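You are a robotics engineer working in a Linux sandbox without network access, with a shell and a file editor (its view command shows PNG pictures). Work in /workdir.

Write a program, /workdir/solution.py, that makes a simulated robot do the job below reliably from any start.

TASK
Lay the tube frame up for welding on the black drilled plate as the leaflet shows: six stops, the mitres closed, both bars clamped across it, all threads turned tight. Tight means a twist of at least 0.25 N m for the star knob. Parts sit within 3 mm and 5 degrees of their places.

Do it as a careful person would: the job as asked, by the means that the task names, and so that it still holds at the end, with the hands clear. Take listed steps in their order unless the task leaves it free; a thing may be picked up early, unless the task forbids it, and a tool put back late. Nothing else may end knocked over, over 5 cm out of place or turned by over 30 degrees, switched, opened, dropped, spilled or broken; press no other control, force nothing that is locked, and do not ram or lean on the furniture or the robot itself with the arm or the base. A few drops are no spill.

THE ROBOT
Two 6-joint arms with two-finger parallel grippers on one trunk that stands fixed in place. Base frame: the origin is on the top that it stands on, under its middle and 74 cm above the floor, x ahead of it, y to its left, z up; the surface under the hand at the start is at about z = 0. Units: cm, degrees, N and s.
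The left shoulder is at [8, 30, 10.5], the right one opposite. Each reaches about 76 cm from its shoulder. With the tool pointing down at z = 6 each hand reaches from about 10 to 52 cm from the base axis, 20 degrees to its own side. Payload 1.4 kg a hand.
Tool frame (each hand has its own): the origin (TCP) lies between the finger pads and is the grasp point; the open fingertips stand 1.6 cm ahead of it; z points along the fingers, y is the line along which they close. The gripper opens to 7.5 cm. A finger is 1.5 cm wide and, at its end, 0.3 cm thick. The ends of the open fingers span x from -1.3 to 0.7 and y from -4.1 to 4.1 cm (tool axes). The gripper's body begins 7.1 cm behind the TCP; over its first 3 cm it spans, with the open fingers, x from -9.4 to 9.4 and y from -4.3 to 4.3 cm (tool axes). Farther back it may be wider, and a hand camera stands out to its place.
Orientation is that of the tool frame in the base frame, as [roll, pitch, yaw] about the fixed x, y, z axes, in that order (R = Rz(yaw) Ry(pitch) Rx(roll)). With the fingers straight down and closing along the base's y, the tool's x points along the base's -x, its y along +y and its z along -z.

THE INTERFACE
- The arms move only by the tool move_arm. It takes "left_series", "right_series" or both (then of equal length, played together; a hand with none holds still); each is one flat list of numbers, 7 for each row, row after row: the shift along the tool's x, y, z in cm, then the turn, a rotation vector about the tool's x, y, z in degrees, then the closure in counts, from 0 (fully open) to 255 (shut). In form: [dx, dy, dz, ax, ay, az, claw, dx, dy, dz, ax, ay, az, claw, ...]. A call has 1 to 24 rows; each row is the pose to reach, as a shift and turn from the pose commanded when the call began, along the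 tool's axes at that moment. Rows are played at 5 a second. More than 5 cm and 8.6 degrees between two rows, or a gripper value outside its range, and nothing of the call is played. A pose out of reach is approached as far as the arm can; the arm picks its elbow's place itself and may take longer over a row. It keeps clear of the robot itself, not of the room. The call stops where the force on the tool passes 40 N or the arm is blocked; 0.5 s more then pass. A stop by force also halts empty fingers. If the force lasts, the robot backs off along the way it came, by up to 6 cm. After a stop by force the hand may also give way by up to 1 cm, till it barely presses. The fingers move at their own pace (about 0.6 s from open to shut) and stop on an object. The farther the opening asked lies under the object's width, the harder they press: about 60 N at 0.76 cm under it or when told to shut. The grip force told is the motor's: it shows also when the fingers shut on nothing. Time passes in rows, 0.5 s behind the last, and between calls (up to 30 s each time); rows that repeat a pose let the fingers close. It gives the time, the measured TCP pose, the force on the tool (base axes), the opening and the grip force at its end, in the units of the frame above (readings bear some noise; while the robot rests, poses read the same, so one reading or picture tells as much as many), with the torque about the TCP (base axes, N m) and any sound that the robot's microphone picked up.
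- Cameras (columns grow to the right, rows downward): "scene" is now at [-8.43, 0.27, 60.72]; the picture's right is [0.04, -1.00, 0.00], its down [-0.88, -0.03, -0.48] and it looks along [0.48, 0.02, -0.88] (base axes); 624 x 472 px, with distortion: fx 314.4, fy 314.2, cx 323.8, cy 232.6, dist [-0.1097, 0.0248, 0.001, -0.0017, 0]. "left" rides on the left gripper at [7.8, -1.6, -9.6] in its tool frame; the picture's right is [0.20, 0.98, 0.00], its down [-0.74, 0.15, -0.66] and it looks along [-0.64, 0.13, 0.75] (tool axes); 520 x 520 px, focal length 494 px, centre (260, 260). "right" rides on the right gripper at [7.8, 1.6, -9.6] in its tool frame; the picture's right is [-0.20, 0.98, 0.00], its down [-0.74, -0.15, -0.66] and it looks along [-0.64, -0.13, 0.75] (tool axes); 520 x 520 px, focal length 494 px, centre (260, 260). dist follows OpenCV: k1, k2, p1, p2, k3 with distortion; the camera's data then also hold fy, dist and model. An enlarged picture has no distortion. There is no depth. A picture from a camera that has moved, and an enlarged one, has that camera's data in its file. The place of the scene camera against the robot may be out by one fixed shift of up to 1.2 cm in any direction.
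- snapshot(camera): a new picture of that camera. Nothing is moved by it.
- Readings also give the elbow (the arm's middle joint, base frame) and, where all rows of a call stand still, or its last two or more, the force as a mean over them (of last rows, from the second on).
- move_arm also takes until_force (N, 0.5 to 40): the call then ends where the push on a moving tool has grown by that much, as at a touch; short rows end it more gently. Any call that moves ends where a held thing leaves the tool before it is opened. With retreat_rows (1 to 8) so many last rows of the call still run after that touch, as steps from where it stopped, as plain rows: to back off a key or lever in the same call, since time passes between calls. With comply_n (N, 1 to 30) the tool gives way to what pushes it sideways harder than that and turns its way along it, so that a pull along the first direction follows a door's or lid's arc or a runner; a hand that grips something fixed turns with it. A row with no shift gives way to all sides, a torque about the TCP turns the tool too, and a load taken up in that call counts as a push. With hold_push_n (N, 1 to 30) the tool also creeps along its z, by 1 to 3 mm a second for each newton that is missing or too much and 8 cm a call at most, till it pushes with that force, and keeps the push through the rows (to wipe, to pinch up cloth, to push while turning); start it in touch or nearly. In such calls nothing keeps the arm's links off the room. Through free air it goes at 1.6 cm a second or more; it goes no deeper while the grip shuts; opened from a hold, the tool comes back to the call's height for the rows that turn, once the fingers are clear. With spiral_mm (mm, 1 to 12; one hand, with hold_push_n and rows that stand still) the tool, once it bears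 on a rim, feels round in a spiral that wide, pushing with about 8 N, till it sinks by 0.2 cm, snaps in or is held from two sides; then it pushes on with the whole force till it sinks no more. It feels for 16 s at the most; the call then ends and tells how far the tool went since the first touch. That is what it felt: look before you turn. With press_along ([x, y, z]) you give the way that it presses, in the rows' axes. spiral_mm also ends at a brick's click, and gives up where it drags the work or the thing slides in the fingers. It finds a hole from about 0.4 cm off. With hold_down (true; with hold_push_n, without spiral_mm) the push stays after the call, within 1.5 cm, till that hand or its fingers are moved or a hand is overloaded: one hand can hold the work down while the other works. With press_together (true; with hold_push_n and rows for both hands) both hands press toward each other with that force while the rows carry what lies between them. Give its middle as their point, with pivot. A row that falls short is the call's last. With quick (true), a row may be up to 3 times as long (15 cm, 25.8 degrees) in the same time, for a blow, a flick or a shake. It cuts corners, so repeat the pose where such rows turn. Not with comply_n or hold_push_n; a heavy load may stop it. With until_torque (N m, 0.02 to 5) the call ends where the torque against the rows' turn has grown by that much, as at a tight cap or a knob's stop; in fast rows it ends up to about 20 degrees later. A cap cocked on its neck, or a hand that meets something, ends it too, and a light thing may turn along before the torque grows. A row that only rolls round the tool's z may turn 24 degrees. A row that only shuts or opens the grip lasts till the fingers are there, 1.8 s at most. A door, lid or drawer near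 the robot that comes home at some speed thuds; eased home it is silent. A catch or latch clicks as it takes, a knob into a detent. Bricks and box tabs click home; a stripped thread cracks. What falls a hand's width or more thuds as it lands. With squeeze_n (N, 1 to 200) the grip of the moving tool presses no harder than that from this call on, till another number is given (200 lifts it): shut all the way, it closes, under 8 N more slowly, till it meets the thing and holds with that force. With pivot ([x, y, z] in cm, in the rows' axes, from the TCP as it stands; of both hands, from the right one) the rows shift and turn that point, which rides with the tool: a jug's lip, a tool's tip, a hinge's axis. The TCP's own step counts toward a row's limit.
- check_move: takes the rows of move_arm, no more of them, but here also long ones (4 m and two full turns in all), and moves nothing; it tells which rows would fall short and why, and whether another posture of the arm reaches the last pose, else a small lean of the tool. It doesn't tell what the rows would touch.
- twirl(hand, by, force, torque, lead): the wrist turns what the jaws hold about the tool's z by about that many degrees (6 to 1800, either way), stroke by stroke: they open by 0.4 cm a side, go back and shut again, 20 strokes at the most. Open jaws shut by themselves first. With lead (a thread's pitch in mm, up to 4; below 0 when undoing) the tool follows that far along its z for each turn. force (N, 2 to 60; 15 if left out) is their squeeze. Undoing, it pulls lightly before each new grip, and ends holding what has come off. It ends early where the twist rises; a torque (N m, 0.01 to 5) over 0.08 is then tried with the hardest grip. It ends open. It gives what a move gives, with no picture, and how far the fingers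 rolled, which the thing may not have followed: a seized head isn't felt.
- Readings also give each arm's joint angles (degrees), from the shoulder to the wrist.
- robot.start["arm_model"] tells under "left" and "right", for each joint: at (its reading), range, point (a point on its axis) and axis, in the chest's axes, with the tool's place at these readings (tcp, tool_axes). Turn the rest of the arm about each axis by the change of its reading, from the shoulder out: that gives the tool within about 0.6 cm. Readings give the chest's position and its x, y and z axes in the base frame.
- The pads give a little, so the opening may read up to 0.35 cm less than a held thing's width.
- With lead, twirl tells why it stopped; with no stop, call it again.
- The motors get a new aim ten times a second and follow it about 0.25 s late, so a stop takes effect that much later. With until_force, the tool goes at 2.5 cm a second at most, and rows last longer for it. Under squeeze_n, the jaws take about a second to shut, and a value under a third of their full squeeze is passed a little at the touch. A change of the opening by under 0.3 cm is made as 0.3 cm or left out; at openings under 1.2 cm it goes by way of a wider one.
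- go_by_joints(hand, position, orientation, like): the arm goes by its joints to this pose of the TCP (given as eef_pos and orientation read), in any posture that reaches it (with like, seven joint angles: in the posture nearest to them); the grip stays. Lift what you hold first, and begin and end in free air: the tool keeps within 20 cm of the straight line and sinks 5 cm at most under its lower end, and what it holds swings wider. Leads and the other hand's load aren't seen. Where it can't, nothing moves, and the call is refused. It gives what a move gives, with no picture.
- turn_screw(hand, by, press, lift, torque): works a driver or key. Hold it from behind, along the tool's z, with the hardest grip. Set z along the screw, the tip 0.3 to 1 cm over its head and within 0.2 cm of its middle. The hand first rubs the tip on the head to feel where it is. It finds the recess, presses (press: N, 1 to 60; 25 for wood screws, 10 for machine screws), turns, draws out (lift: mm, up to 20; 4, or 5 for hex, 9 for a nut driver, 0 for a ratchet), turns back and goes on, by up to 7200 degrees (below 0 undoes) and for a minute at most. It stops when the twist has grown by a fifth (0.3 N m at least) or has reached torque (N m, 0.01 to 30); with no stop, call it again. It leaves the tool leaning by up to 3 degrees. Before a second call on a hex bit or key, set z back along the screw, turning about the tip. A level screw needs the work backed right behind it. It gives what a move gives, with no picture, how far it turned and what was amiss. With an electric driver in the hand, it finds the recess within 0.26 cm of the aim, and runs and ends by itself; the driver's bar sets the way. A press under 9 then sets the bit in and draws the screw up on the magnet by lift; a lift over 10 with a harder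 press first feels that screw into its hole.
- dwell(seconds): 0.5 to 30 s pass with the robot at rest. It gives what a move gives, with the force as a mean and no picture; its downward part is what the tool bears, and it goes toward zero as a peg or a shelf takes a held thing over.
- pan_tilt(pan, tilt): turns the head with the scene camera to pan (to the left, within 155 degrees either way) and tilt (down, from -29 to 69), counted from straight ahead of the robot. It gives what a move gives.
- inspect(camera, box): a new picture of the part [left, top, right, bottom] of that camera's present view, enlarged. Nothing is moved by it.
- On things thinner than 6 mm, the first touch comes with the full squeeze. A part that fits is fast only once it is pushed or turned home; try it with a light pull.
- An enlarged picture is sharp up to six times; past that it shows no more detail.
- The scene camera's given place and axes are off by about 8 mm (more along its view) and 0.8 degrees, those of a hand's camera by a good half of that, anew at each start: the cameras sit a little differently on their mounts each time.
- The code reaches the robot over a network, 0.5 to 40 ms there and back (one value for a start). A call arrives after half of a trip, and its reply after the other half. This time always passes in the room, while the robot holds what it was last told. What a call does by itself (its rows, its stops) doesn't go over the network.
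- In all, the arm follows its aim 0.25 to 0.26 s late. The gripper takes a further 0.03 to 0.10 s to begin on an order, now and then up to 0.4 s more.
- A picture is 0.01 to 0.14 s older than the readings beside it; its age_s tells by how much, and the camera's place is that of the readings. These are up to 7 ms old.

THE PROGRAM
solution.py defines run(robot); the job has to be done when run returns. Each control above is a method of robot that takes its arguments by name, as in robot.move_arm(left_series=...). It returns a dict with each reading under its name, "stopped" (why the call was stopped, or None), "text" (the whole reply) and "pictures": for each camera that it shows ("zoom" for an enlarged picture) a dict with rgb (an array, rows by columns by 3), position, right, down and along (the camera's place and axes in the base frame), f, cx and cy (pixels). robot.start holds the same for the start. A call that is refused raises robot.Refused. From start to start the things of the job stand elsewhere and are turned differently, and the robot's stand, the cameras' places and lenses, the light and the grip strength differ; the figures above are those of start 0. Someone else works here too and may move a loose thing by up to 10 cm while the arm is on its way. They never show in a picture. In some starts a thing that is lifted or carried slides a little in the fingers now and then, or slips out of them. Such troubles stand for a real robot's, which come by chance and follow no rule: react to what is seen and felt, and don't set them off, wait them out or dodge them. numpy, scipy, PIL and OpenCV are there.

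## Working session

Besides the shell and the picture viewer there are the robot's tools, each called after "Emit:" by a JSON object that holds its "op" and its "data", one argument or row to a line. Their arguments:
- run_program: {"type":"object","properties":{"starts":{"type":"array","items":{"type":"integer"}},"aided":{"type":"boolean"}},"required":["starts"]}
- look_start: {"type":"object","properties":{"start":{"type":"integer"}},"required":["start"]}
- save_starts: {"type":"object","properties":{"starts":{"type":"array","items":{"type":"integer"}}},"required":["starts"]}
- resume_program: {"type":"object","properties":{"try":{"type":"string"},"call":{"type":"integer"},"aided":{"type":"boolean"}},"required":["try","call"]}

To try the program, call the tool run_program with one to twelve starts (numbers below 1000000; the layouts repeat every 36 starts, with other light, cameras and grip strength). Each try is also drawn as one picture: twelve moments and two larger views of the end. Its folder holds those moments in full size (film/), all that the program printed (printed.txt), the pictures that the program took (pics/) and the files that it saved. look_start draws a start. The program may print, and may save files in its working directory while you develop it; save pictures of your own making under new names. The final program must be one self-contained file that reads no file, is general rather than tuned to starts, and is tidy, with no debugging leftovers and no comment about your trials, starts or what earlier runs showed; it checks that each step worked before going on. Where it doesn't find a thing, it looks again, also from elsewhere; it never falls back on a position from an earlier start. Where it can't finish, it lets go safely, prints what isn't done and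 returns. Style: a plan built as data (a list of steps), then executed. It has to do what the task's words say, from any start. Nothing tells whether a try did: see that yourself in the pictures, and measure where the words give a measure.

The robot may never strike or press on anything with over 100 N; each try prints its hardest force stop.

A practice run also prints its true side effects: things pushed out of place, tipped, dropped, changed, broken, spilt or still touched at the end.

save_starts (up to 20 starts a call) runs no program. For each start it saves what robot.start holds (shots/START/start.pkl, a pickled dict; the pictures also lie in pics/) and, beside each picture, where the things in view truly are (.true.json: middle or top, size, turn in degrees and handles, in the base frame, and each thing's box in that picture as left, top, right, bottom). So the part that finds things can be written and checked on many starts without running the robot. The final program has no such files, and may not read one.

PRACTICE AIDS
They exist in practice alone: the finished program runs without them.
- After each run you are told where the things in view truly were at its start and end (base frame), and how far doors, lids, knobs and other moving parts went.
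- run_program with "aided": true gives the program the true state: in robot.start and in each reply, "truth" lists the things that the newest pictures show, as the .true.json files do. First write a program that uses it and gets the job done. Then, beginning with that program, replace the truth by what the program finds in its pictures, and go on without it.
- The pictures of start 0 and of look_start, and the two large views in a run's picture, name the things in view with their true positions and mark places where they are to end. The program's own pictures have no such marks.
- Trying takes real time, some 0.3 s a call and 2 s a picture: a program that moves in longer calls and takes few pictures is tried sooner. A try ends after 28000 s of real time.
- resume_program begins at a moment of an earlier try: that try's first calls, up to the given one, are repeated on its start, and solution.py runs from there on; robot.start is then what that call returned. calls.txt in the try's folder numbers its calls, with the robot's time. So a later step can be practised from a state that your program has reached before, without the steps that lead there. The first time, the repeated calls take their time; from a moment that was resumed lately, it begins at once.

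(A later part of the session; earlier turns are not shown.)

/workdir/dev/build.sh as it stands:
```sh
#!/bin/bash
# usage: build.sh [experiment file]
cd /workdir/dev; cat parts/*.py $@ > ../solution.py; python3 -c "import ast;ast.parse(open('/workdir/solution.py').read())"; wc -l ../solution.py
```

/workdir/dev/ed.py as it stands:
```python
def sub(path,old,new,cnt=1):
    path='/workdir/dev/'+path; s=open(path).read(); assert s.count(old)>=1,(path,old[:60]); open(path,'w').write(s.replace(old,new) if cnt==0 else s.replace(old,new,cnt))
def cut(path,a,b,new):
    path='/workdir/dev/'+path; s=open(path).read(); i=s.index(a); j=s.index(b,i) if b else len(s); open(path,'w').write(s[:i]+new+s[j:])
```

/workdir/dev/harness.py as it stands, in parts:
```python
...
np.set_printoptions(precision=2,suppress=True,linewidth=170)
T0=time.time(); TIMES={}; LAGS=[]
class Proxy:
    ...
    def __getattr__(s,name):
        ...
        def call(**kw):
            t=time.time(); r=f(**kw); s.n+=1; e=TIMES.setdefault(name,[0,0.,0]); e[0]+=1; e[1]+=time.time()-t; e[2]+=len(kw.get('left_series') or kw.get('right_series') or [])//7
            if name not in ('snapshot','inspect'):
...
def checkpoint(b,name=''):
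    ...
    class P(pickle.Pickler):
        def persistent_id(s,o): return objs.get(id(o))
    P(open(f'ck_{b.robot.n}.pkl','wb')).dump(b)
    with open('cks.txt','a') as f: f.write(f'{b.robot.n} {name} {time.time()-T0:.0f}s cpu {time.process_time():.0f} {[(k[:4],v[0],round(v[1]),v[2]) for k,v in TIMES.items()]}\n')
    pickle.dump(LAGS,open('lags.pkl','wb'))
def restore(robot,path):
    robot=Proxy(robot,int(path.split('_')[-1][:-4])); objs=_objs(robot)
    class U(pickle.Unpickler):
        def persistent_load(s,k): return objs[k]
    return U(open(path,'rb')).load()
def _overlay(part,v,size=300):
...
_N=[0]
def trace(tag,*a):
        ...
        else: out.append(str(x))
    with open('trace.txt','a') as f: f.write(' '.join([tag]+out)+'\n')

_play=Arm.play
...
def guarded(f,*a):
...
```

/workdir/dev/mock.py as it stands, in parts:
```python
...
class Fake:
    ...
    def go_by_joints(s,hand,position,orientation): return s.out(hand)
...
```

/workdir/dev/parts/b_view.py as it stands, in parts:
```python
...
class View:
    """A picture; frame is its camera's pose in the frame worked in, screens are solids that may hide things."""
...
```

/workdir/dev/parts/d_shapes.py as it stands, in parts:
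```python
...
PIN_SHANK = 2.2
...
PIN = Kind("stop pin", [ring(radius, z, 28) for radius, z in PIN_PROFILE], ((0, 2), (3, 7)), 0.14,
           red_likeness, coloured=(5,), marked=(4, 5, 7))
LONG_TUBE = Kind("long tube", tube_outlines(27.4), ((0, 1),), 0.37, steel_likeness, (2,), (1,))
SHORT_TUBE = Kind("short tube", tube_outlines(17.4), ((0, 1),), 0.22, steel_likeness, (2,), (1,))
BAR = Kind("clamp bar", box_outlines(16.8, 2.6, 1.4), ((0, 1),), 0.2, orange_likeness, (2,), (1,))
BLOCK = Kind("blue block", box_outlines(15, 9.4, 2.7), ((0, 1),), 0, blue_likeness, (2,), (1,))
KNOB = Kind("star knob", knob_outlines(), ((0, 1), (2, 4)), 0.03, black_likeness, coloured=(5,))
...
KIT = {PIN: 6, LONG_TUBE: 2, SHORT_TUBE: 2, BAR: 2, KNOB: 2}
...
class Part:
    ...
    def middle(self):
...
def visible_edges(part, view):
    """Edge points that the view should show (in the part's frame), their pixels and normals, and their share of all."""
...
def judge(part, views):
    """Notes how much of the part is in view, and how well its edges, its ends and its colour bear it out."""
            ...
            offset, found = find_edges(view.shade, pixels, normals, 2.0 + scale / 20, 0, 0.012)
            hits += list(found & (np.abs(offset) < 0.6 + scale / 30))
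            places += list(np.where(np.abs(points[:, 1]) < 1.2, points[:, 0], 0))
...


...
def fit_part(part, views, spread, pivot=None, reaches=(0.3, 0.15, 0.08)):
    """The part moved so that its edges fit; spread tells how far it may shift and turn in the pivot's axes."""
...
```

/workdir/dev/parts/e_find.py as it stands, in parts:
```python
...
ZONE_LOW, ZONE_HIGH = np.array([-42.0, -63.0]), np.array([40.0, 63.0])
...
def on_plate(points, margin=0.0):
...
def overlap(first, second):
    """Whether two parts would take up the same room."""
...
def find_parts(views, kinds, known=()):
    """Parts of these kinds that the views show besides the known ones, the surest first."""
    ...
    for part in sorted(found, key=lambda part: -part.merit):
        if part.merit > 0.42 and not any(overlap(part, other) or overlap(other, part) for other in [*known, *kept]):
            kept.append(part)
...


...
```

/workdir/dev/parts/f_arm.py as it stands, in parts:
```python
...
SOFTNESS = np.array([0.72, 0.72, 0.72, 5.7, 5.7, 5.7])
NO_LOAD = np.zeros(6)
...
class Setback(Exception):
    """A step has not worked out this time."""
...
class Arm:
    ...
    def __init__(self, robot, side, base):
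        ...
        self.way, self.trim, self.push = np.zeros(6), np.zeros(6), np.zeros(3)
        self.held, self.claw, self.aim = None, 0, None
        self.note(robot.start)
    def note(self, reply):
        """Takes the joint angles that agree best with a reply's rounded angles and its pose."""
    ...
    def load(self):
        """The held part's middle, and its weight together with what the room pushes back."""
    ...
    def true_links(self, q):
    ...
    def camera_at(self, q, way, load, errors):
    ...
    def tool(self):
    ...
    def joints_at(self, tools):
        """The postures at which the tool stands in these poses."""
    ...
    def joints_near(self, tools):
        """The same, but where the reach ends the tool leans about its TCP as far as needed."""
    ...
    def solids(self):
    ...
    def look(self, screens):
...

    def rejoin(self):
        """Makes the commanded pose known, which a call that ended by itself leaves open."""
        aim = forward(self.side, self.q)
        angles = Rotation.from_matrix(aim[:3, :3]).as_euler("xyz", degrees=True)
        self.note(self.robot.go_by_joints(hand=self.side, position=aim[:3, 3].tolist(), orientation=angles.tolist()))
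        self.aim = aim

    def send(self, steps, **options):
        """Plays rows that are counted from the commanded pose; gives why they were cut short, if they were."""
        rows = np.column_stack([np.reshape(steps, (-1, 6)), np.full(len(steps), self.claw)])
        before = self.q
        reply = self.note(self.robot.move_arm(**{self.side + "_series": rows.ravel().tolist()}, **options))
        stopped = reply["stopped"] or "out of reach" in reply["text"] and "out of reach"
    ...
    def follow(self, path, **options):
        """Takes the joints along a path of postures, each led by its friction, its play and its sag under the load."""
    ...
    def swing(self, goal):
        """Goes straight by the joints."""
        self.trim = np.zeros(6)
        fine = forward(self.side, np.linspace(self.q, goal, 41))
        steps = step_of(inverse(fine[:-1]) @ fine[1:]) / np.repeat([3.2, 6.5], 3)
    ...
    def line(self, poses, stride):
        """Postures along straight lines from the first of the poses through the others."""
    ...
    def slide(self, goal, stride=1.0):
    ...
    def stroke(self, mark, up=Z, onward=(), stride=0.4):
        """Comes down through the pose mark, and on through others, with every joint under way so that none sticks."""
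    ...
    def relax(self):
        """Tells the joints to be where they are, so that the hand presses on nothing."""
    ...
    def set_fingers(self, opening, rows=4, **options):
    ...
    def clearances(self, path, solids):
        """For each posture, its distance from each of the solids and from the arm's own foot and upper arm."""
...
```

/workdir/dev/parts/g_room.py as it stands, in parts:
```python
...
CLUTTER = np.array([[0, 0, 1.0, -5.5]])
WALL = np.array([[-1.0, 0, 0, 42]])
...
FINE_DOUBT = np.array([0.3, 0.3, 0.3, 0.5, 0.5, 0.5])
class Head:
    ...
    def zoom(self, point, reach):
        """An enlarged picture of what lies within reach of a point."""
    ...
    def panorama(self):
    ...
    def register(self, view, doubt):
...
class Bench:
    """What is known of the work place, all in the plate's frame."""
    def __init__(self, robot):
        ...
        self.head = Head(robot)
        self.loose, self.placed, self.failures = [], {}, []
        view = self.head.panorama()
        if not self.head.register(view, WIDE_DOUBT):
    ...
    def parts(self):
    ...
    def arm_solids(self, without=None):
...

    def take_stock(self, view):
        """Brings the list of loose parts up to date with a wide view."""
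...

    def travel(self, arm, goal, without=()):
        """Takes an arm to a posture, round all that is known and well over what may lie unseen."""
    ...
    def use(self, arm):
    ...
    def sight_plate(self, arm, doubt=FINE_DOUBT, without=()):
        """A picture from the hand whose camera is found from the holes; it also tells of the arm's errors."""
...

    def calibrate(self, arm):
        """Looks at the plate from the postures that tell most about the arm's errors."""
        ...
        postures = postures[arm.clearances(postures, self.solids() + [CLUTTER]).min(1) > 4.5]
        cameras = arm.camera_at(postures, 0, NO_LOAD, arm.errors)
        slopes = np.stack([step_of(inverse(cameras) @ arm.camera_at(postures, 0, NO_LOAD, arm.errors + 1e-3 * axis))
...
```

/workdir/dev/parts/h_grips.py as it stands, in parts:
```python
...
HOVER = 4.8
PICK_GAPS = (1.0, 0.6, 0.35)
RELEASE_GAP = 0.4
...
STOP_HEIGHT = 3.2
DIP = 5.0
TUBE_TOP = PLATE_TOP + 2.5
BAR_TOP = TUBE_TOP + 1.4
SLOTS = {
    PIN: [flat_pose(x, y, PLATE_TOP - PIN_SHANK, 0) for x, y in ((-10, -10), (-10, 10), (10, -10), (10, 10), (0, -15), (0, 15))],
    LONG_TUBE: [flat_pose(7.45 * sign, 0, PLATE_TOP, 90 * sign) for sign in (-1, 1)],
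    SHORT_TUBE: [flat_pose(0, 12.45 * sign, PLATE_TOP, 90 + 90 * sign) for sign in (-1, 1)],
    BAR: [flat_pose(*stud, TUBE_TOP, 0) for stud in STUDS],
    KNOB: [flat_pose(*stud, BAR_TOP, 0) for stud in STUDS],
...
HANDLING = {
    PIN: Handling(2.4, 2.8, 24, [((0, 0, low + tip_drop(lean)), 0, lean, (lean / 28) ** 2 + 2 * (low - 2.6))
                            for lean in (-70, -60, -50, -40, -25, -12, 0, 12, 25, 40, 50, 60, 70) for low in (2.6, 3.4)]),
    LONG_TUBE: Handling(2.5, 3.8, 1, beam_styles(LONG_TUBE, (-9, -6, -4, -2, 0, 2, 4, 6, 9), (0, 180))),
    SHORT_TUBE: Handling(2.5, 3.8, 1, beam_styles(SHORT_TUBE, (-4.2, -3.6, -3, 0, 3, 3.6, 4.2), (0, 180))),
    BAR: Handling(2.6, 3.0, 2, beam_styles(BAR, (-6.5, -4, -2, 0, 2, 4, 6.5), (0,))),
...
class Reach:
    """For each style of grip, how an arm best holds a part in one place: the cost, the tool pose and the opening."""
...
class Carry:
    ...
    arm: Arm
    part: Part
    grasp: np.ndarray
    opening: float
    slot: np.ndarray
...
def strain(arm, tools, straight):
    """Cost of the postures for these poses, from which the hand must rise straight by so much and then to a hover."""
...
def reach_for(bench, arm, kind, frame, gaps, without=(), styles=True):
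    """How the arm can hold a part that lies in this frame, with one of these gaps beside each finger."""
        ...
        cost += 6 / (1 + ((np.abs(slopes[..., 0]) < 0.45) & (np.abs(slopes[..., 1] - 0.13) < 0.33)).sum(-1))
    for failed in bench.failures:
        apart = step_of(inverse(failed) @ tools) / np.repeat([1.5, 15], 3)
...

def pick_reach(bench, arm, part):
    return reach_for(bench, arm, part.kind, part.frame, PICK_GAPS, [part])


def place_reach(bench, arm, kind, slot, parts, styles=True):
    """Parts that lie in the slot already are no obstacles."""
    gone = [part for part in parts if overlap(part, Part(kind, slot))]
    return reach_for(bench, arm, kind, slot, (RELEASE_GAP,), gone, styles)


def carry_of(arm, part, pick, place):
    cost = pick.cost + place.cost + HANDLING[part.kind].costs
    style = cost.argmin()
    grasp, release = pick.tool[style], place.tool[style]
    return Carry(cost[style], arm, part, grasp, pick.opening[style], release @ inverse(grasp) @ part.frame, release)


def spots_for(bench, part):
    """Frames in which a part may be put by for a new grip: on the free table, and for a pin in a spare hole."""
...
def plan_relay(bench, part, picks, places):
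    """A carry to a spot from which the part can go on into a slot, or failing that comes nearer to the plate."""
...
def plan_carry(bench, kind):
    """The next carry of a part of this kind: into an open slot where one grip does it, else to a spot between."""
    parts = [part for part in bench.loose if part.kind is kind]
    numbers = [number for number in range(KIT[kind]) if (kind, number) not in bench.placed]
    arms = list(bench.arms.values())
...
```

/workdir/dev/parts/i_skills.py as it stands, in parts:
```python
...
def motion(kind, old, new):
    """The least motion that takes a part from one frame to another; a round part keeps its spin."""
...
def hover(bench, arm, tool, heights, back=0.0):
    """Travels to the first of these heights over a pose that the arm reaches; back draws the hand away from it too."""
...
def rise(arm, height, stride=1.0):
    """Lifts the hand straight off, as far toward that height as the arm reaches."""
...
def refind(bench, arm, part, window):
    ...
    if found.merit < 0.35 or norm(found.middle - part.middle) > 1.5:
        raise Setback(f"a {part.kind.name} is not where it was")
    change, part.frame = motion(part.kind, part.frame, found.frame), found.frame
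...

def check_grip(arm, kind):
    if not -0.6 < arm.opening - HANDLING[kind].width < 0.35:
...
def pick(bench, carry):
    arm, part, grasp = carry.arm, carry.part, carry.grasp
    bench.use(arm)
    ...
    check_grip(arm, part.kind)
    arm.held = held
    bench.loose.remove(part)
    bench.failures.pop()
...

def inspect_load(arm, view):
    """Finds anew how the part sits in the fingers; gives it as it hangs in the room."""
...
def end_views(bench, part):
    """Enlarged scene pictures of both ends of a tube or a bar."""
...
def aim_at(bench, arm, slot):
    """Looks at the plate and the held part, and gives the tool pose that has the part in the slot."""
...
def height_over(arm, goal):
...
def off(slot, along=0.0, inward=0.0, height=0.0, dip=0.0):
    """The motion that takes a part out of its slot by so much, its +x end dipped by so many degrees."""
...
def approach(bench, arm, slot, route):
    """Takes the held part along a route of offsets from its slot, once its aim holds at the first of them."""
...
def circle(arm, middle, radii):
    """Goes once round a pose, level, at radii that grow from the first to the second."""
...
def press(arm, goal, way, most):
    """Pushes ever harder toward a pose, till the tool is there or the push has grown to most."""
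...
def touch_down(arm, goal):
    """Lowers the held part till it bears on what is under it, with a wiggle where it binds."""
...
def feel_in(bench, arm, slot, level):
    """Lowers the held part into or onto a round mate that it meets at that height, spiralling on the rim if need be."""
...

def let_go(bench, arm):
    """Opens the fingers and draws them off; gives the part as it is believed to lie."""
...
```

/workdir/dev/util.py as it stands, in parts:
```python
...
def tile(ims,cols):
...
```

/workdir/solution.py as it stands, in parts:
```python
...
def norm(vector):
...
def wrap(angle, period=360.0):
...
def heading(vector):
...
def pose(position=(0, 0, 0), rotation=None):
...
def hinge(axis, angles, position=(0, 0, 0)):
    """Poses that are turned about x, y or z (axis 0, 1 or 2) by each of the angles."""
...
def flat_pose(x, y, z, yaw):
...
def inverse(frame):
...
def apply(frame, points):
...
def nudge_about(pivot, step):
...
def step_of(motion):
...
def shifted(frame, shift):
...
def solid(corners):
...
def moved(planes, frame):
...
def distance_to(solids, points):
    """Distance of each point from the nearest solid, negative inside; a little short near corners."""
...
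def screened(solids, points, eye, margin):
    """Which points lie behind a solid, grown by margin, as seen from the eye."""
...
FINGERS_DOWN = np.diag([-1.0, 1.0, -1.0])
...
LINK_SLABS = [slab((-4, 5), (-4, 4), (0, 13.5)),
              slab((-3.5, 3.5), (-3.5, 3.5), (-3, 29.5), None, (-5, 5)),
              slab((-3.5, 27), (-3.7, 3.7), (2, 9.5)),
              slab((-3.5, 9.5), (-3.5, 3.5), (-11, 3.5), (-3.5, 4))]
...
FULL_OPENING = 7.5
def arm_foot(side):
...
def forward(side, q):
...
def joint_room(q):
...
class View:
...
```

View /tmp/m.png

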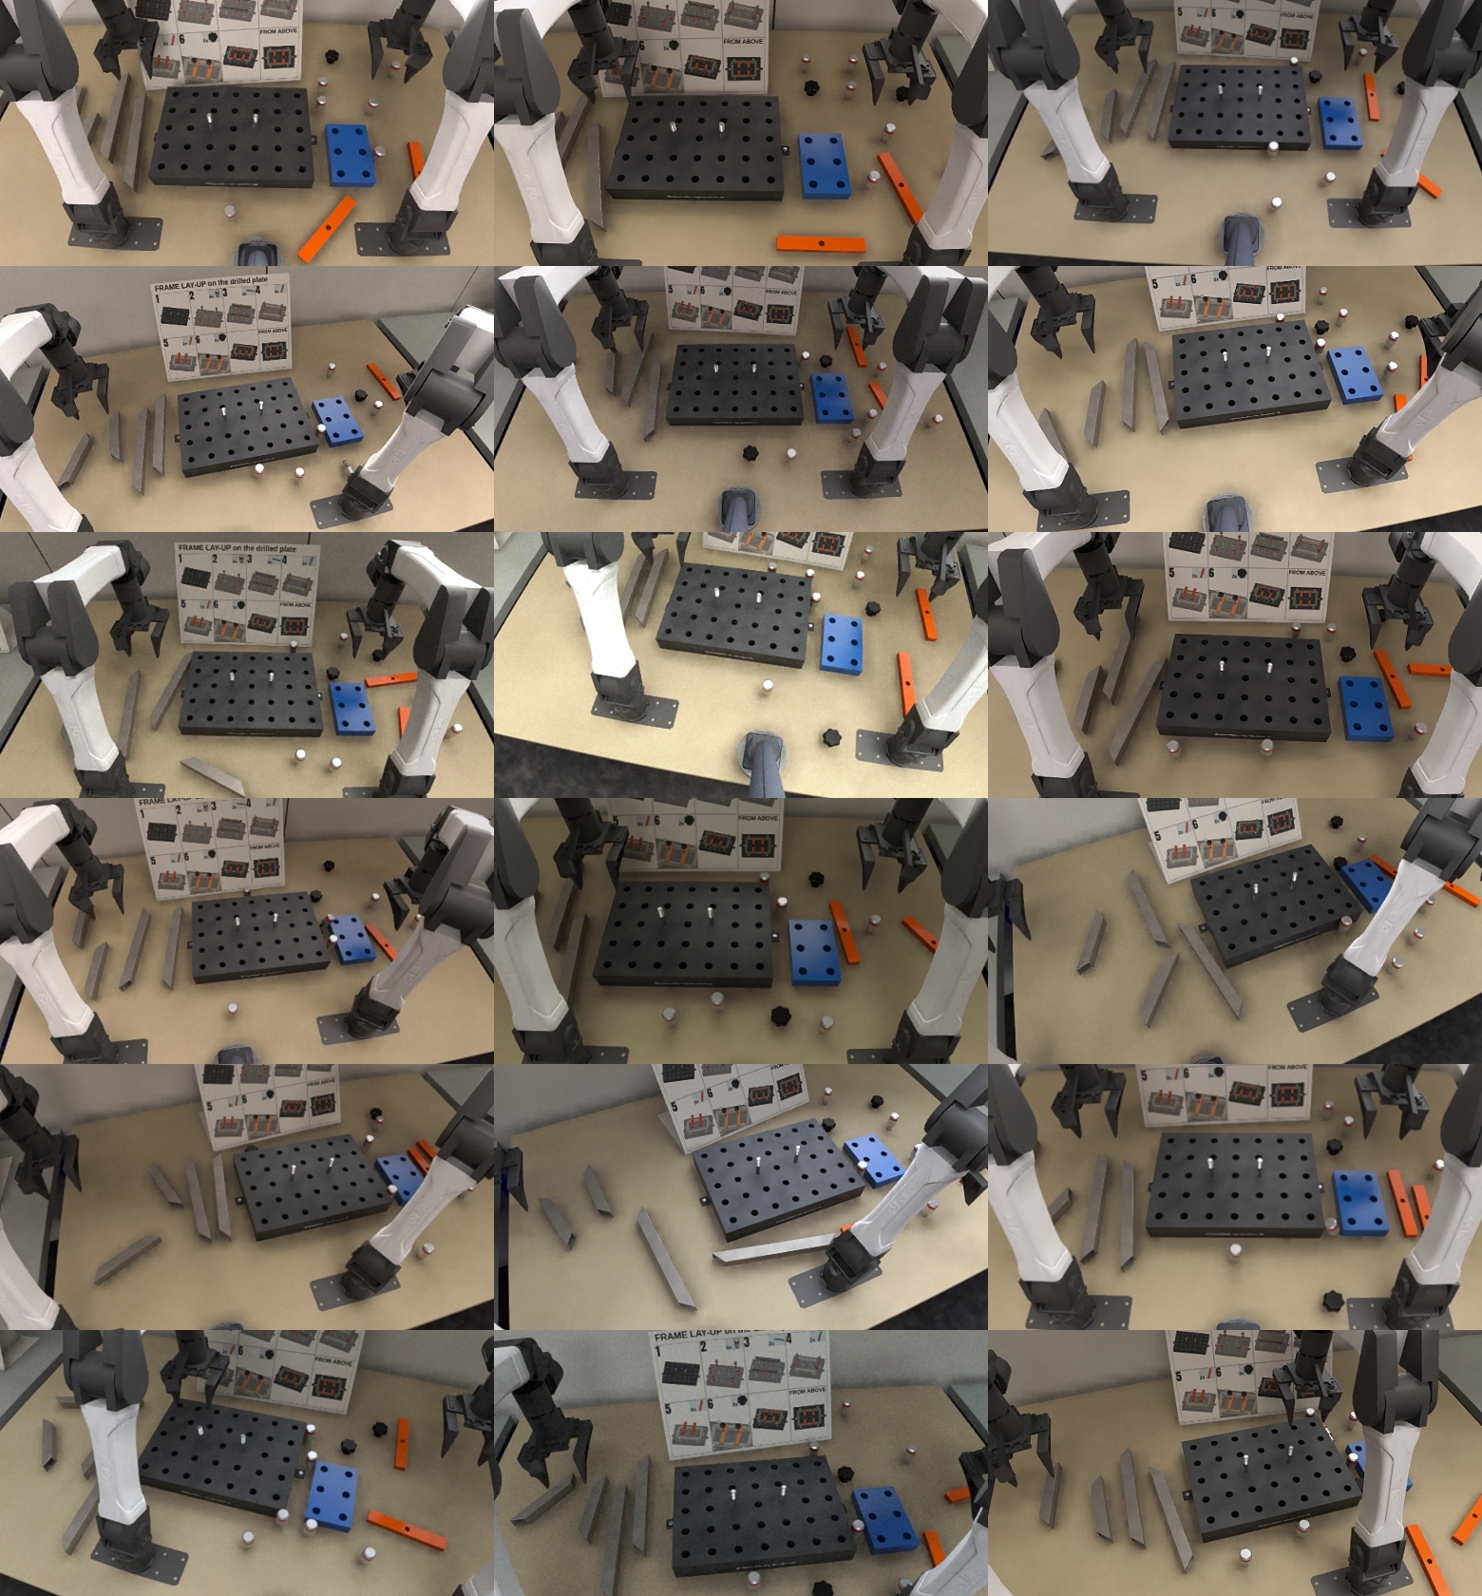

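```bash
cd /workdir/dev; cp -r parts parts_bak1; python3 - <<'E'
from ed import *
# ---- finder
sub('parts/d_shapes.py','(np.abs(offset) < 0.6 + scale / 30)','(np.abs(offset) < 0.7 + scale / 24)')
sub('parts/e_find.py','''        if part.merit > 0.42 and not any''','''        plain = part.kind in (BAR, BLOCK) and part.colour > 0.85
        if part.merit > (0.3 if plain else 0.45) and not any''')
# ---- arm
cut('parts/f_arm.py','    def rejoin(self):','    def send(self','''    def rejoin(self):
        """Makes the commanded pose known, which a call that ended by itself leaves open."""
        self.aim = forward(self.side, self.q)
        angles = Rotation.from_matrix(self.aim[:3, :3]).as_euler("xyz", degrees=True)
        try:
            self.note(self.robot.go_by_joints(hand=self.side, position=self.aim[:3, 3].tolist(), orientation=angles.tolist(),
                                              like=list(self.reply[self.side + "_joint angles"])))
            self.adrift = False
        except self.robot.Refused:
            self.adrift = True

''')
sub('parts/f_arm.py','self.held, self.claw, self.aim = None, 0, None','self.held, self.claw, self.aim, self.adrift = None, 0, None, False')
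sub('parts/f_arm.py','''        self.trim = np.zeros(6)
        fine =''','''        if self.adrift:
            self.rejoin()
        self.trim = np.zeros(6)
        fine =''')
# ---- room
sub('parts/g_room.py','''        self.loose, self.placed, self.failures = [], {}, []
''','''        self.loose, self.placed, self.tight = [], {}, set()
        self.failures, self.phantoms, self.carry = [], [], None
''')
cut('parts/g_room.py','    def take_stock(self, view):','    def travel(self','''    def missing(self):
        """How many parts of each kind are not accounted for."""
        known = self.parts() + ([self.carry.part] if self.carry else [])
        counts = {kind: count - sum(part.kind is kind for part in known) for kind, count in (KIT | {BLOCK: 1}).items()}
        return {kind: count for kind, count in counts.items() if count > 0}

    def enrol(self, parts):
        """Adds the surest of these parts to the loose ones, as far as any are missing and there is room for them."""
        for part in sorted(parts, key=lambda part: -part.merit):
            if (part.kind in self.missing() and distance_to(self.fixtures + self.arm_solids(), part.middle) > 0
                    and apply(inverse(self.base), part.middle)[0] > -6
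                    and not any(overlap(part, other) or overlap(other, part) for other in self.parts())):
                self.loose.append(part)

    def take_stock(self, view):
        """Brings the list of loose parts up to date with a wide view."""
        view.screens = self.fixtures + self.arm_solids()
        hidden = [part for part in self.loose if judge(Part(part.kind, part.frame), [view]).seen < 0.5]
        self.loose, self.overview = [], view
        found = find_parts([view], list(self.missing()), self.parts())
        self.enrol(hidden + [part for part in found if not any(
            part.kind is other.kind and norm(part.middle - other.middle) < 1 for other in self.phantoms)])
        trace("stock", [(part.kind.name[:6], *apply(inverse(self.base), part.middle).round(1).tolist(), round(part.tilt), round(float(part.merit), 2)) for part in self.loose],
              {kind.name: count for kind, count in self.missing().items()})

''')
cut('parts/g_room.py','    def calibrate(self, arm):','        cameras = arm.camera_at','''    def vantages(self, arm, middle, spans, distance):
        """Free postures from which the hand's camera looks at points within spans of a middle."""
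        shares = np.random.default_rng(len(arm.sightings)).uniform(-1, 1, (6000, 6))
        aims = middle + np.column_stack([shares[:, :2] * spans, np.zeros(len(shares))])
        tools = hinge(2, heading(aims - apply(self.base, arm_foot(arm.side))) + 105 * shares[:, 2]) \\
            @ hinge(1, -12 - 30 * shares[:, 3]) @ hinge(0, 25 * shares[:, 4]) @ pose(rotation=FINGERS_DOWN)
        sight = tools[:, :3, :3] @ (-0.5, 0, 0.87)
        tools[:, :3, 3] = aims - sight * (distance + 7 * shares[:, 5:]) - tools[:, :3, :3] @ (7.8, 0, -9.6)
        postures = arm.joints_at(tools)
        postures = postures[(joint_room(postures) > 3) & (sight[:, 2] < -0.45)][:400]
        return postures[arm.clearances(postures, self.solids() + [CLUTTER, WALL]).min(1) > 4.5]

    def search(self, kinds):
        """Looks for missing parts from the hands, first where the head cannot see."""
        points = level_grid(ZONE_LOW, ZONE_HIGH, 1.5, 1 / 3).reshape(-1, 3)
        points[on_plate(points), 2] += PLATE_TOP
        points = points[(apply(inverse(self.base), points)[:, 0] > -4) & (distance_to(self.fixtures, points) > 0.5)]
        weights, options = 1.0 + 20 * ~self.overview.shows(points), []
        for arm in self.arms.values():
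            for posture in self.vantages(arm, 0 * Z, (30, 55), 34)[:150]:
                camera = arm.camera_at(posture, 0, NO_LOAD, arm.errors)
                local = apply(inverse(camera), points)
                framed = (np.abs(local[:, 0]) < 0.45 * local[:, 2]) & (np.abs(local[:, 1] + 0.1 * local[:, 2]) < 0.35 * local[:, 2])
                column = moved(solid(LINK_SLABS[0]), arm.true_links(posture)[0])
                options.append((arm, posture, framed & (local[:, 2] < 55) & ~screened(self.fixtures + [column], points, camera[:3, 3], 0)))
        for _ in range(14):
            wanted = [kind for kind in self.missing() if kind in kinds]
            arm, posture, covered = max(options, key=lambda option: weights[option[2]].sum())
            if not wanted or weights[covered].sum() < 8:
                break
            weights[covered] = 0
            self.use(arm)
            self.travel(arm, posture)
            view = arm.look(self.fixtures + self.arm_solids())
            self.enrol([part for part in find_parts([view], wanted, self.parts()) if part.seen > 0.4 and part.merit > 0.55])
            trace("search", arm.side, view.on_level(view.centre, 0), {kind.name: count for kind, count in self.missing().items()})

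    def calibrate(self, arm):
        """Looks at the plate from the postures that tell most about the arm's errors."""
        self.use(arm)
        postures = self.vantages(arm, PLATE_TOP * Z, (7, 12), 27)
''')
# ---- grips
sub('parts/h_grips.py','''    part: Part
    grasp''','''    part: Part
    style: int
    grasp''')
sub('parts/h_grips.py','Carry(cost[style], arm, part, grasp,','Carry(cost[style], arm, part, style, grasp,')
cut('parts/h_grips.py','def pick_reach','def carry_of','''def pick_reach(bench, arm, part):
    """A part that is in hand already can only be held as it is."""
    carry, count = bench.carry, len(HANDLING[part.kind].grips)
    if carry and carry.part is part:
        cost = np.where((np.arange(count) == carry.style) & (arm is carry.arm), 0.0, np.inf)
        return Reach(cost, np.tile(carry.grasp, (count, 1, 1)), np.full(count, carry.opening))
    return reach_for(bench, arm, part.kind, part.frame, PICK_GAPS, [part])


def place_reach(bench, arm, kind, slot, parts, styles=True):
    """Parts that lie in the slot already are no obstacles; a knob goes onto its stud from an upright hand."""
    gone = [part for part in parts if overlap(part, Part(kind, slot))]
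    if kind is KNOB and on_plate(slot[:3, 3]):
        styles = styles & (HANDLING[KNOB].grips[:, 2, 2] < -0.999)
    return reach_for(bench, arm, kind, slot, (RELEASE_GAP,), gone, styles)


''')
sub('parts/h_grips.py','''    for failed in bench.failures:''','''        if kind is KNOB:
            cost[able] += np.clip(70 - arm.joints_at(tools[able])[:, 5], 0, None) / 10
    for failed in bench.failures:''')
sub('parts/h_grips.py','''    parts = [part for part in bench.loose if part.kind is kind]
''','''    parts = [bench.carry.part] if bench.carry else [part for part in bench.loose if part.kind is kind]
''')
# ---- skills
sub('parts/i_skills.py','''        raise Setback(f"a {part.kind.name} is not where it was")''','''        bench.phantoms.append(part)
        raise Setback(f"a {part.kind.name} is not where it was")''')
cut('parts/i_skills.py','def check_grip','    arm, part, grasp = carry','''def holds(arm, kind):
    return -0.6 < arm.opening - HANDLING[kind].width < 0.35


def check_grip(arm, kind):
    if not holds(arm, kind):
        raise Setback(f"the {arm.side} hand does not hold the {kind.name}")


def grip(bench, carry):
    """Takes hold of a part where it lies."""
''')
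cut('parts/i_skills.py','    arm.held = held\n','def inspect_load','''    arm.held, carry.grasp, bench.carry = held, grasp, carry
    bench.loose = [other for other in bench.loose if other is not part]
    bench.placed = {key: other for key, other in bench.placed.items() if other is not part}
    bench.failures.pop()


''')
cut('parts/i_skills.py','def let_go(bench, arm):',None,'''def settle(bench, arm, slot, goal, within):
    """Sets the held beam down over again till its miss along, across and in heading is within these."""
    bias, level = np.zeros(6), np.array([1, 1, 0, 0, 0, 1])
    for _ in range(4):
        aim = nudge_about(slot, bias) @ goal
        arm.stroke(off(slot, height=0.1) @ aim, Z, [off(slot, height=-0.25) @ aim], 0.3)
        goal = aim_at(bench, arm, slot)
        miss = step_of(inverse(slot) @ arm.tool @ inverse(goal) @ slot)
        trace("settle", miss)
        if (np.abs(miss[level > 0]) < within).all():
            break
        bias -= 0.6 * miss * level
    if height_over(arm, goal) > 0.5:
        raise Setback(f"something lies under the {arm.held.kind.name}")
    return goal


def work_in(arm, slot, goal):
    """Slides the held short tube to a pose with a dying sway, by which it finds the middle between two mitres."""
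    bias = np.zeros(2)
    for sway in np.linspace(0.25, 0.0, 7):
        arm.follow(arm.joints_near(np.array([off(slot, bias[0] + sway * way, bias[1], -0.1) @ goal for way in (1, 1, -1, -1, 0)])))
        miss = ((goal - arm.tool)[:3, 3] @ slot[:3, :3])[:2]
        trace("work", miss, bias)
        if norm(miss) < 0.05:
            break
        bias += np.clip(miss * (0.4, 0.9), -0.15, 0.15)


def put_by(bench, carry):
    """Sets a part down on the table."""
    arm = carry.arm
    goal = aim_at(bench, arm, carry.slot)
    arm.stroke(shifted(goal, 2.5 * Z), Z, [shifted(goal, -0.3 * Z)])
    if height_over(arm, goal) > 0.6:
        raise Setback(f"something is in the way of the {arm.held.kind.name}")


def seat_stop(bench, carry):
    feel_in(bench, carry.arm, carry.slot, PIN_SHANK)


def lay_long_tube(bench, carry):
    arm, slot = carry.arm, carry.slot
    inside = off(slot, inward=0.2, height=STOP_HEIGHT - 1.2)
    goal = approach(bench, arm, slot, [off(slot, inward=0.35, height=STOP_HEIGHT + 0.4), inside])
    if height_over(arm, inside @ goal) > 0.7:
        raise Setback("the long tube does not go down between the stops")
    true_long_tube(bench, arm, slot, goal)


def true_long_tube(bench, arm, slot, goal):
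    """Midway between the plate's ends, and out against the stops."""
    goal = settle(bench, arm, slot, goal, (0.08, 0.3, 1.5))
    press(arm, off(slot, inward=-0.2, height=-0.15) @ goal, -slot[:3, 1], 1.5)


def lay_short_tube(bench, carry):
    """Against its stop with one end dipped, along to that mitre, the other end down, and in till the mitres close."""
    arm, slot = carry.arm, carry.slot
    rooms = {end: joint_room(arm.joints_at(off(slot, height=3.5, dip=DIP * end) @ carry.release)) for end in (-1, 1)}
    end = max(rooms, key=rooms.get)
    route = [off(slot, along * end, inward, height, DIP * end)
             for along, inward, height in ((-0.5, 0.3, 3.7), (-0.5, 0.15, 2.85), (-0.4, -0.35, 2.55), (0.35, -0.35, 2.5))]
    for force in (0.6, 2.4, 4.2):
        goal = approach(bench, arm, slot, route)
        press(arm, off(slot, 0.45 * end, -0.35, 2.5, DIP * end) @ goal, end * slot[:3, 0], force)
        arm.push = np.minimum(1, 0.6 / (norm(arm.push) + 1e-6)) * arm.push
        arm.follow(arm.line([route[-1] @ goal, *(off(slot, 0.45 * end, -0.35, height) @ goal for height in (1.4, 0.5))], 0.3))
        arm.push = np.zeros(3)
        trace("level", (arm.tool - goal)[:3, 3], step_of(inverse(goal) @ arm.tool)[3:], arm.reply[arm.side + "_force"])
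        if height_over(arm, goal) < 1.25:
            break
        rise(arm, 2.5)
    else:
        raise Setback("the short tube does not go down between its stop and the mitres")
    touch_down(arm, off(slot, inward=-0.1) @ goal)
    work_in(arm, slot, off(slot, inward=0.16) @ aim_at(bench, arm, slot))


def lay_bar(bench, carry):
    feel_in(bench, carry.arm, carry.slot, STUD_TOP - TUBE_TOP)


def true_bar(bench, arm, slot, goal):
    settle(bench, arm, slot, goal, (0.2, 0.2, 1.5))


def start_knob(bench, carry):
    """Sets the knob on its stud and turns it on, till it stays there against a light pull."""
    arm, slot = carry.arm, carry.slot
    for _ in range(3):
        goal = approach(bench, arm, slot, [off(slot, height=1.5), off(slot, height=0.5)])
        tools = nudge_about(slot, 0.6 * np.eye(6)[2]) @ slot @ hinge(2, np.arange(25) * -WINDING_STEP) @ inverse(slot) @ goal
        path = arm.joints_at(tools)
        path = path[np.minimum.accumulate(joint_room(path)) > 2]
        if len(path) < 10:
            raise Setback(f"the {arm.side} hand has no room to turn the star knob")
        arm.follow(path[1:], until_torque=WINDING_TORQUE)
        before = arm.tool
        arm.slide(shifted(before, 0.9 * Z), 0.3)
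        trace("pull", len(path), height_over(arm, before), (before - goal)[:3, 3], arm.reply[arm.side + "_force"])
        if height_over(arm, before) < 0.5:
            arm.slide(before, 0.3)
            return
        rise(arm, 1.5)
        hover(bench, arm, carry.release, (HOVER,))
    raise Setback("the star knob does not take the thread")


SETTERS = {PIN: seat_stop, LONG_TUBE: lay_long_tube, SHORT_TUBE: lay_short_tube, BAR: lay_bar, KNOB: start_knob}


def let_go(bench, arm):
    """Opens the fingers and draws them off; gives the part as it is believed to lie."""
    part = Part(arm.held.kind, arm.tool @ arm.held.frame)
    arm.held = bench.carry = None
    bench.loose.append(part)
    arm.relax()
    arm.set_fingers(HANDLING[part.kind].width + 2 * RELEASE_GAP)
    rise(arm, 6.0, 0.7)
    return part


def offset_from(part, slot):
    """Shifts and turns of a part from its slot, in the slot's axes."""
    step = step_of(inverse(slot) @ motion(part.kind, slot, part.frame) @ slot)
    return np.append(step[:3], wrap(step[3:], 180 if part.kind is BAR else 360))


def measure(part, slot, views):
    """The part fitted as one that has gone into its slot: a beam lies level there, a round part stands on its axis."""
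    along, across, height, _, _, yaw = offset_from(part, slot)
    if part.kind.oblong:
        trials, spread = [slot @ flat_pose(along, across, 0, yaw)], (0.3, 0.3, 0.02, 0.1, 0.1, 2)
    else:
        spins = (0, 17, 34) if part.kind is KNOB else (0,)
        trials = [slot @ flat_pose(0, 0, level, spin) for level in (0, max(height, 0.4)) for spin in spins]
        spread = (0.05, 0.05, 0.4, 0.5, 0.5, 10 if part.kind is KNOB else 0.1)
    return max((fit_part(Part(part.kind, frame), views, spread) for frame in trials), key=lambda found: found.support)


def is_seated(part, slot):
    """Whether a part has gone into its slot, if perhaps askew."""
    offset = np.abs(offset_from(part, slot))
    limits = (0.9, 0.9, 0.3, 4, 4, 12) if part.kind.oblong else (0.3, 0.3, 1.4 if part.kind is KNOB else 0.35, 5, 5, 180)
    return part.support > 0.45 and (offset < limits).all()


def leave_in(bench, arm, number):
    """Lets go of a part in its slot and checks that it lies there."""
    part = let_go(bench, arm)
    slot = SLOTS[part.kind][number]
    views = [bench.sight_plate(arm, without=[part])] + (end_views(bench, part) if part.kind.oblong else [])
    found = measure(part, slot, views)
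    trace("measure", found, *views, offset_from(found, slot))
    if not is_seated(found, slot):
        raise Setback(f"the {part.kind.name} does not lie where it was put")
    bench.loose.remove(part)
    bench.placed[part.kind, number] = found


def deliver(bench, carry):
    """Takes the held part to where a carry ends, and leaves it there."""
    arm = carry.arm
    bench.failures.append(carry.release)
    hover(bench, arm, carry.release, (6, HOVER))
    (SETTERS[carry.part.kind] if on_plate(carry.slot[:3, 3]) else put_by)(bench, carry)
    bench.failures.pop()
    if carry.number is None:
        let_go(bench, arm).frame = carry.slot
    else:
        leave_in(bench, arm, carry.number)


def regrip(bench, kind, number):
    """Takes hold of a part that lies in its slot; gives the arm."""
    part = bench.placed[kind, number]
    reaches = {arm: pick_reach(bench, arm, part) for arm in bench.arms.values()}
    carry = min((carry_of(arm, part, reach, reach) for arm, reach in reaches.items()), key=lambda carry: carry.cost)
    if np.isinf(carry.cost):
        raise Setback(f"the {kind.name} cannot be gripped where it lies")
    grip(bench, carry)
    return carry.arm


# ---------------------------------------------------------------- tightening

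WINDING_STEP = 7.2
WINDING_HEIGHT = BAR_TOP + 3.1
WINDING_OPENING = 6.5
WINDING_TORQUE = 0.3
TIGHT_TORQUE = 0.55


def winding_tools(bench, arm, stud):
    """The longest run of poses, half a turn at most, in which the upright hand turns clockwise over a stud."""
    tools = np.array([tool_pose((*stud, WINDING_HEIGHT), -yaw) for yaw in np.arange(0, 720, WINDING_STEP)])
    able = np.isfinite(strain(arm, tools, 1.8))
    if able.any():
        able[able] = arm.clearances(arm.joints_at(tools[able]), bench.fixtures[-3:]).min(1) > 1.0
    run = max((run[able[run]] for run in np.split(np.arange(len(tools)), np.flatnonzero(~able))), key=len)
    return tools[run[max(0, (len(run) - 25) // 2):][:25]]


def holds_twist(arm, tools):
    """Turns on in small steps till the soft wrist trails by as much as the wanted twist bends it."""
    for angle in np.arange(2.5, min(45, WINDING_STEP * len(tools)), 2.5):
        goal = tools[0] @ hinge(2, angle)
        arm.follow(arm.joints_at(goal[None]))
        twist = step_of(inverse(arm.tool) @ goal)[5] / SOFTNESS[5]
        trace("twist", angle, twist, arm.reply[arm.side + "_moment"][2])
        if twist > TIGHT_TORQUE and arm.reply[arm.side + "_moment"][2] > TIGHT_TORQUE:
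            return True
    return False


def tighten(bench, number):
    """Winds a started knob down, stroke by stroke, till it is tight."""
    knob = bench.placed[KNOB, number]
    runs = {arm: winding_tools(bench, arm, STUDS[number]) for arm in bench.arms.values()}
    arm = max(runs, key=lambda arm: (len(runs[arm]), -norm(apply(bench.base, arm_foot(arm.side))[:2] - STUDS[number])))
    tools = runs[arm]
    if len(tools) < 5:
        raise Setback("no hand has room to turn the star knob")
    bench.use(arm)
    arm.set_fingers(WINDING_OPENING)
    hover(bench, arm, tools[0], (HOVER,))
    bench.sight_plate(arm)
    arm.stroke(shifted(tools[0], 2.0 * Z), Z, [tools[0]])
    path, stiff = arm.joints_at(tools), False
    for _ in range(math.ceil(10 * 360 / WINDING_STEP / len(path))):
        arm.set_fingers(0.0, 3)
        check_grip(arm, KNOB)
        if stiff and holds_twist(arm, tools):
            bench.tight.add(number)
            break
        stiff = not stiff and not arm.follow(path[1:], until_torque=WINDING_TORQUE)
        trace("wind", len(path), stiff, arm.tool[:3, 3], arm.reply[arm.side + "_moment"][2])
        arm.set_fingers(WINDING_OPENING, 2)
        arm.follow(path[:np.abs(path - arm.q).sum(1).argmin() + 1:3][::-1], quick=True)
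    arm.relax()
    arm.set_fingers(WINDING_OPENING)
    rise(arm, 6.0, 0.7)
    if number not in bench.tight:
        bench.loose.append(bench.placed.pop((KNOB, number)))
        raise Setback("the star knob turns without getting tight")
    knob.frame = SLOTS[KNOB][number]
''')
open('/workdir/dev/parts/j_plan.py','w').write('''

# ---------------------------------------------------------------- the steps

MOST_SETBACKS = 30
CLOSED_GAP = 0.12


def seen_from_head(bench, key):
    """A placed part as enlarged scene pictures show it now."""
    part = bench.placed[key]
    views = end_views(bench, part) if part.kind.oblong else [bench.head.zoom(part.middle, 5)]
    for view in views:
        view.screens = bench.solids([part]) + bench.arm_solids()
    found = measure(part, SLOTS[key[0]][key[1]], views)
    trace("head", found, *views, offset_from(found, SLOTS[key[0]][key[1]]))
    return found


def survey(bench):
    """With both arms out of the way, checks what has been placed and finds all that lies loose."""
    bench.use(None)
    view = bench.head.panorama()
    bench.head.register(view, FINE_DOUBT)
    for key in [key for key in bench.placed if key[0] is not KNOB or key[1] not in bench.tight]:
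        found = seen_from_head(bench, key)
        if is_seated(found, SLOTS[key[0]][key[1]]):
            bench.placed[key] = found
        elif found.seen > 0.3:
            del bench.placed[key]
    bench.take_stock(view)


def calibrate(bench, side):
    bench.calibrate(bench.arms[side])


def find_all(bench):
    if bench.missing():
        bench.search(list(KIT) + [BLOCK])


def lay_all(bench, kind):
    """Brings every part of a kind into a slot, by way of a spot between where one grip cannot do it."""
    for _ in range(4 * KIT[kind]):
        if all((kind, number) in bench.placed for number in range(KIT[kind])):
            return
        if kind in bench.missing() and not bench.carry:
            bench.search([kind])
        carry = plan_carry(bench, kind)
        trace("carry", kind.name, carry.arm.side, carry.number, carry.cost, carry.part.frame[:3, 3], carry.slot[:3, 3],
              carry.arm.joints_at(carry.grasp).round(), carry.arm.joints_at(carry.release).round(), carry.opening)
        if not bench.carry:
            grip(bench, carry)
            rise(carry.arm, 6.0)
        deliver(bench, carry)
        checkpoint(bench, kind.name)
    raise Setback(f"a {kind.name} does not get to its place")


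def true_up(bench, kind, setter, within):
    """Sets right each beam whose miss along, across or in heading is beyond these."""
    for number, slot in 2 * list(enumerate(SLOTS[kind])):
        if (np.abs(offset_from(bench.placed[kind, number], slot)[[0, 1, 5]]) > within).any():
            arm = regrip(bench, kind, number)
            setter(bench, arm, slot, aim_at(bench, arm, slot))
            leave_in(bench, arm, number)


def mitre_gap(bench, slot, end):
    """Width of the dark line in the mitre at one end of a short tube's slot."""
    corner = slot @ flat_pose(7.45 * end, 0, 2.5, -45 if end > 0 else 45)
    view = bench.head.zoom(corner[:3, 3], 4)
    profile = np.median(sample(view.grey, view.project(apply(corner, level_grid((-1, -0.8), (1, 0.8), 0, 50)))), 0)
    steel = min(np.median(profile[:15]), np.median(profile[-15:]))
    return ramp(1 - profile / steel, 0.1, 0.5).sum() / 50


def close_mitres(bench):
    """Slides each short tube toward whichever of its mitres gapes, as far as its place allows."""
    for number, slot in 2 * list(enumerate(SLOTS[SHORT_TUBE])):
        bench.use(None)
        behind, ahead = (mitre_gap(bench, slot, end) for end in (-1, 1))
        bench.placed[SHORT_TUBE, number] = seen_from_head(bench, (SHORT_TUBE, number))
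        now = offset_from(bench.placed[SHORT_TUBE, number], slot)[:2]
        wanted = now + np.array([ahead - behind, ahead + behind]) / math.sqrt(2) + (0, 0.03)
        wanted *= min(1.0, 0.24 / norm(wanted))
        trace("mitres", number, behind, ahead, now, wanted)
        if max(behind, ahead) > CLOSED_GAP and norm(wanted - now) > 0.07 or norm(now) > 0.29:
            arm = regrip(bench, SHORT_TUBE, number)
            work_in(arm, slot, off(slot, *wanted) @ aim_at(bench, arm, slot))
            leave_in(bench, arm, number)
    checkpoint(bench, "mitres")


def tighten_all(bench):
    for number in range(KIT[KNOB]):
        if number not in bench.tight:
            tighten(bench, number)


def check_work(bench):
    """With the hands clear, looks at every part once more and tells of any that is off its place."""
    bench.use(None)
    for kind, number in bench.placed:
        found = seen_from_head(bench, (kind, number))
        offset = offset_from(found, SLOTS[kind][number])
        if found.seen > 0.3 and (found.support < 0.45 or norm(offset[:3]) > 0.35 or norm(offset[3:]) > 5):
            print(f"Not done: {kind.name} {number + 1} seems to be off its place.")


# ---------------------------------------------------------------- the plan


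@dataclass
class Step:
    aim: str
    action: callable
    arguments: tuple = ()


PLAN = [
    Step("look over the bench", survey),
    Step("learn the left arm's errors", calibrate, ("left",)),
    Step("learn the right arm's errors", calibrate, ("right",)),
    Step("find what the head does not see", find_all),
    Step("set the six stops", lay_all, (PIN,)),
    Step("lay the long tubes", lay_all, (LONG_TUBE,)),
    Step("true up the long tubes", true_up, (LONG_TUBE, true_long_tube, (0.16, 0.25, 1.2))),
    Step("lay the short tubes", lay_all, (SHORT_TUBE,)),
    Step("close the mitres", close_mitres),
    Step("lay the bars across", lay_all, (BAR,)),
    Step("square the bars", true_up, (BAR, true_bar, (0.3, 0.3, 2.5))),
    Step("start the star knobs", lay_all, (KNOB,)),
    Step("tighten the star knobs", tighten_all),
    Step("check the work", check_work),
]


def first_open(bench, reached):
    """The step to go on with: an earlier one, if a part that it placed has left its slot."""
    for index, step in enumerate(PLAN[:reached]):
        if step.action is lay_all and sum(kind in step.arguments for kind, _ in bench.placed) < KIT[step.arguments[0]]:
            return index
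    return reached


def recover(bench):
    """After a setback: gets the hands free and clear, and looks round anew unless a part is still well held."""
    for arm in bench.arms.values():
        arm.relax()
        if arm.held and not holds(arm, arm.held.kind):
            arm.held = bench.carry = None
        if not arm.held and arm.claw == 255:
            arm.set_fingers(min(arm.opening + 1.5, FULL_OPENING))
        if arm.tool[2, 3] < 13:
            rise(arm, 5.0)
    if not bench.carry:
        survey(bench)


def stand_down(bench):
    """Puts by whatever is still held and parks the arms."""
    if bench.carry:
        carry = bench.carry
        picks = {carry.arm: pick_reach(bench, carry.arm, carry.part)}
        deliver(bench, plan_relay(bench, carry.part, picks, {(carry.arm, 0): picks[carry.arm]}))
    bench.use(None)


def execute(bench, index=0):
    """Works through the plan; gives the steps that are left undone."""
    setbacks, troubled = 0, False
    while index < len(PLAN) and setbacks < MOST_SETBACKS:
        try:
            if troubled:
                recover(bench)
                index, troubled = first_open(bench, index), False
                checkpoint(bench, f"recovered, step {index}")
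            trace("STEP", index, PLAN[index].aim, bench.arms["left"].reply["t"], bench.arms["right"].reply["t"])
            PLAN[index].action(bench, *PLAN[index].arguments)
            index += 1
            checkpoint(bench, f"step {index} next")
        except (Setback, bench.robot.Refused) as trouble:
            print(f"While trying to {PLAN[index].aim}: {trouble}")
            trace("SETBACK", trouble)
            setbacks, troubled = setbacks + 1, True
    return PLAN[index:]


def run(robot):
    try:
        bench = Bench(robot)
    except Setback as trouble:
        print(f"Nothing is done: {trouble}.")
        return
    for step in execute(bench):
        print(f"Not done: {step.aim}.")
    stand_down(bench)
''')
E
cat > expA.py <<'E'

MOST_SETBACKS=10
_run=run
def run(robot): guarded(_run,Proxy(robot))
E
python3 - <<'E'
from ed import *
sub('harness.py',"    P(open(f'ck_{b.robot.n}.pkl','wb')).dump(b)","    keep=b.overview; b.overview=None\n    P(open(f'ck_{b.robot.n}.pkl','wb')).dump(b); b.overview=keep")
sub('harness.py',"    return U(open(path,'rb')).load()","    b=U(open(path,'rb')).load(); v=b.head.wide; v.frame=b.head.fix@v.told; v.screens=b.fixtures+b.arm_solids(); b.overview=v\n    return b")
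sub('harness.py',"    with open('trace.txt','a') as f: f.write(' '.join([tag]+out)+'\\n')","    with open('trace.txt','a') as f: f.write(' '.join([f'[{CALLS[0]}]',tag]+out)+'\\n')")
sub('harness.py',"s.n+=1; e=","s.n+=1; CALLS[0]=s.n; e=")
sub('harness.py',"T0=time.time();","CALLS=[0]; T0=time.time();")
E
ls -la ../runs/021_start0/*.pkl; ./build.sh harness.py expA.py; python3 -m pyflakes ../solution.py 2>&1 | head; df -h /workdir | tail -1
```

```text
-rw-r--r-- 1 agent agent 9193584 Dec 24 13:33 ../runs/021_start0/ck_252.pkl
-rw-r--r-- 1 agent agent 9197089 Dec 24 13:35 ../runs/021_start0/ck_305.pkl
-rw-r--r-- 1 agent agent 9200380 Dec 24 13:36 ../runs/021_start0/ck_333.pkl
-rw-r--r-- 1 agent agent 9209242 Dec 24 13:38 ../runs/021_start0/ck_403.pkl
-rw-r--r-- 1 agent agent 9214537 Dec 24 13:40 ../runs/021_start0/ck_451.pkl
-rw-r--r-- 1 agent agent  106122 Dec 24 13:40 ../runs/021_start0/lags.pkl
2334 ../solution.py
python3.13: No module named pyflakes
/dev/vda        252G  2.7G   79G   4% /
```

```bash
cd /workdir/dev; cat >> harness.py <<'E'
def _vget(s): return {k:v for k,v in s.__dict__.items() if k not in ('colour','grey','shade')}
def _vset(s,d):
    s.__dict__.update(d); s.colour=cv2.GaussianBlur(s.rgb.astype(np.float32),(0,0),0.8); s.grey=s.colour.mean(2); s.shade=np.log(s.colour+25)
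View.__getstate__=_vget; View.__setstate__=_vset
_stock=Bench.take_stock
def _stock2(s,view):
    _stock(s,view); t=getattr(s.robot,'truth',None); _N[0]+=1; os.makedirs('tr',exist_ok=True); im=view.rgb.copy()
    for p in s.parts():
        for x in visible_edges(p,view)[1]: cv2.circle(im,(int(x[0]),int(x[1])),1,(0,255,0) if p in s.loose else (0,255,255),-1)
    cv2.imwrite(f'tr/pano{_N[0]:03d}.jpg',im[...,::-1]); trace('pano',_N[0])
    if t: trace('truth',[(x['name'][:6],*x['centre'],x['yaw'],x.get('tilt')) for x in t if 'leaf' not in x['name']])
Bench.take_stock=_stock2
E
cat > expB.py <<'E'
MOST_SETBACKS=4
def main(robot):
    b=restore(robot,'/workdir/runs/021_start0/ck_451.pkl')
    b.tight=set(); b.phantoms=[]; b.carry=None
    for a in b.arms.values(): a.adrift=False
    survey(b)
    print([s.aim for s in execute(b,8)]); stand_down(b)
def run(robot): guarded(main,robot)
E
python3 - <<'E'
from ed import *
sub('harness.py',"def restore(robot,path):\n","def restore(robot,path):\n    CALLS[0]=int(path.split('_')[-1][:-4])\n")
E
./build.sh harness.py expB.py
```

```text
2351 ../solution.py
```

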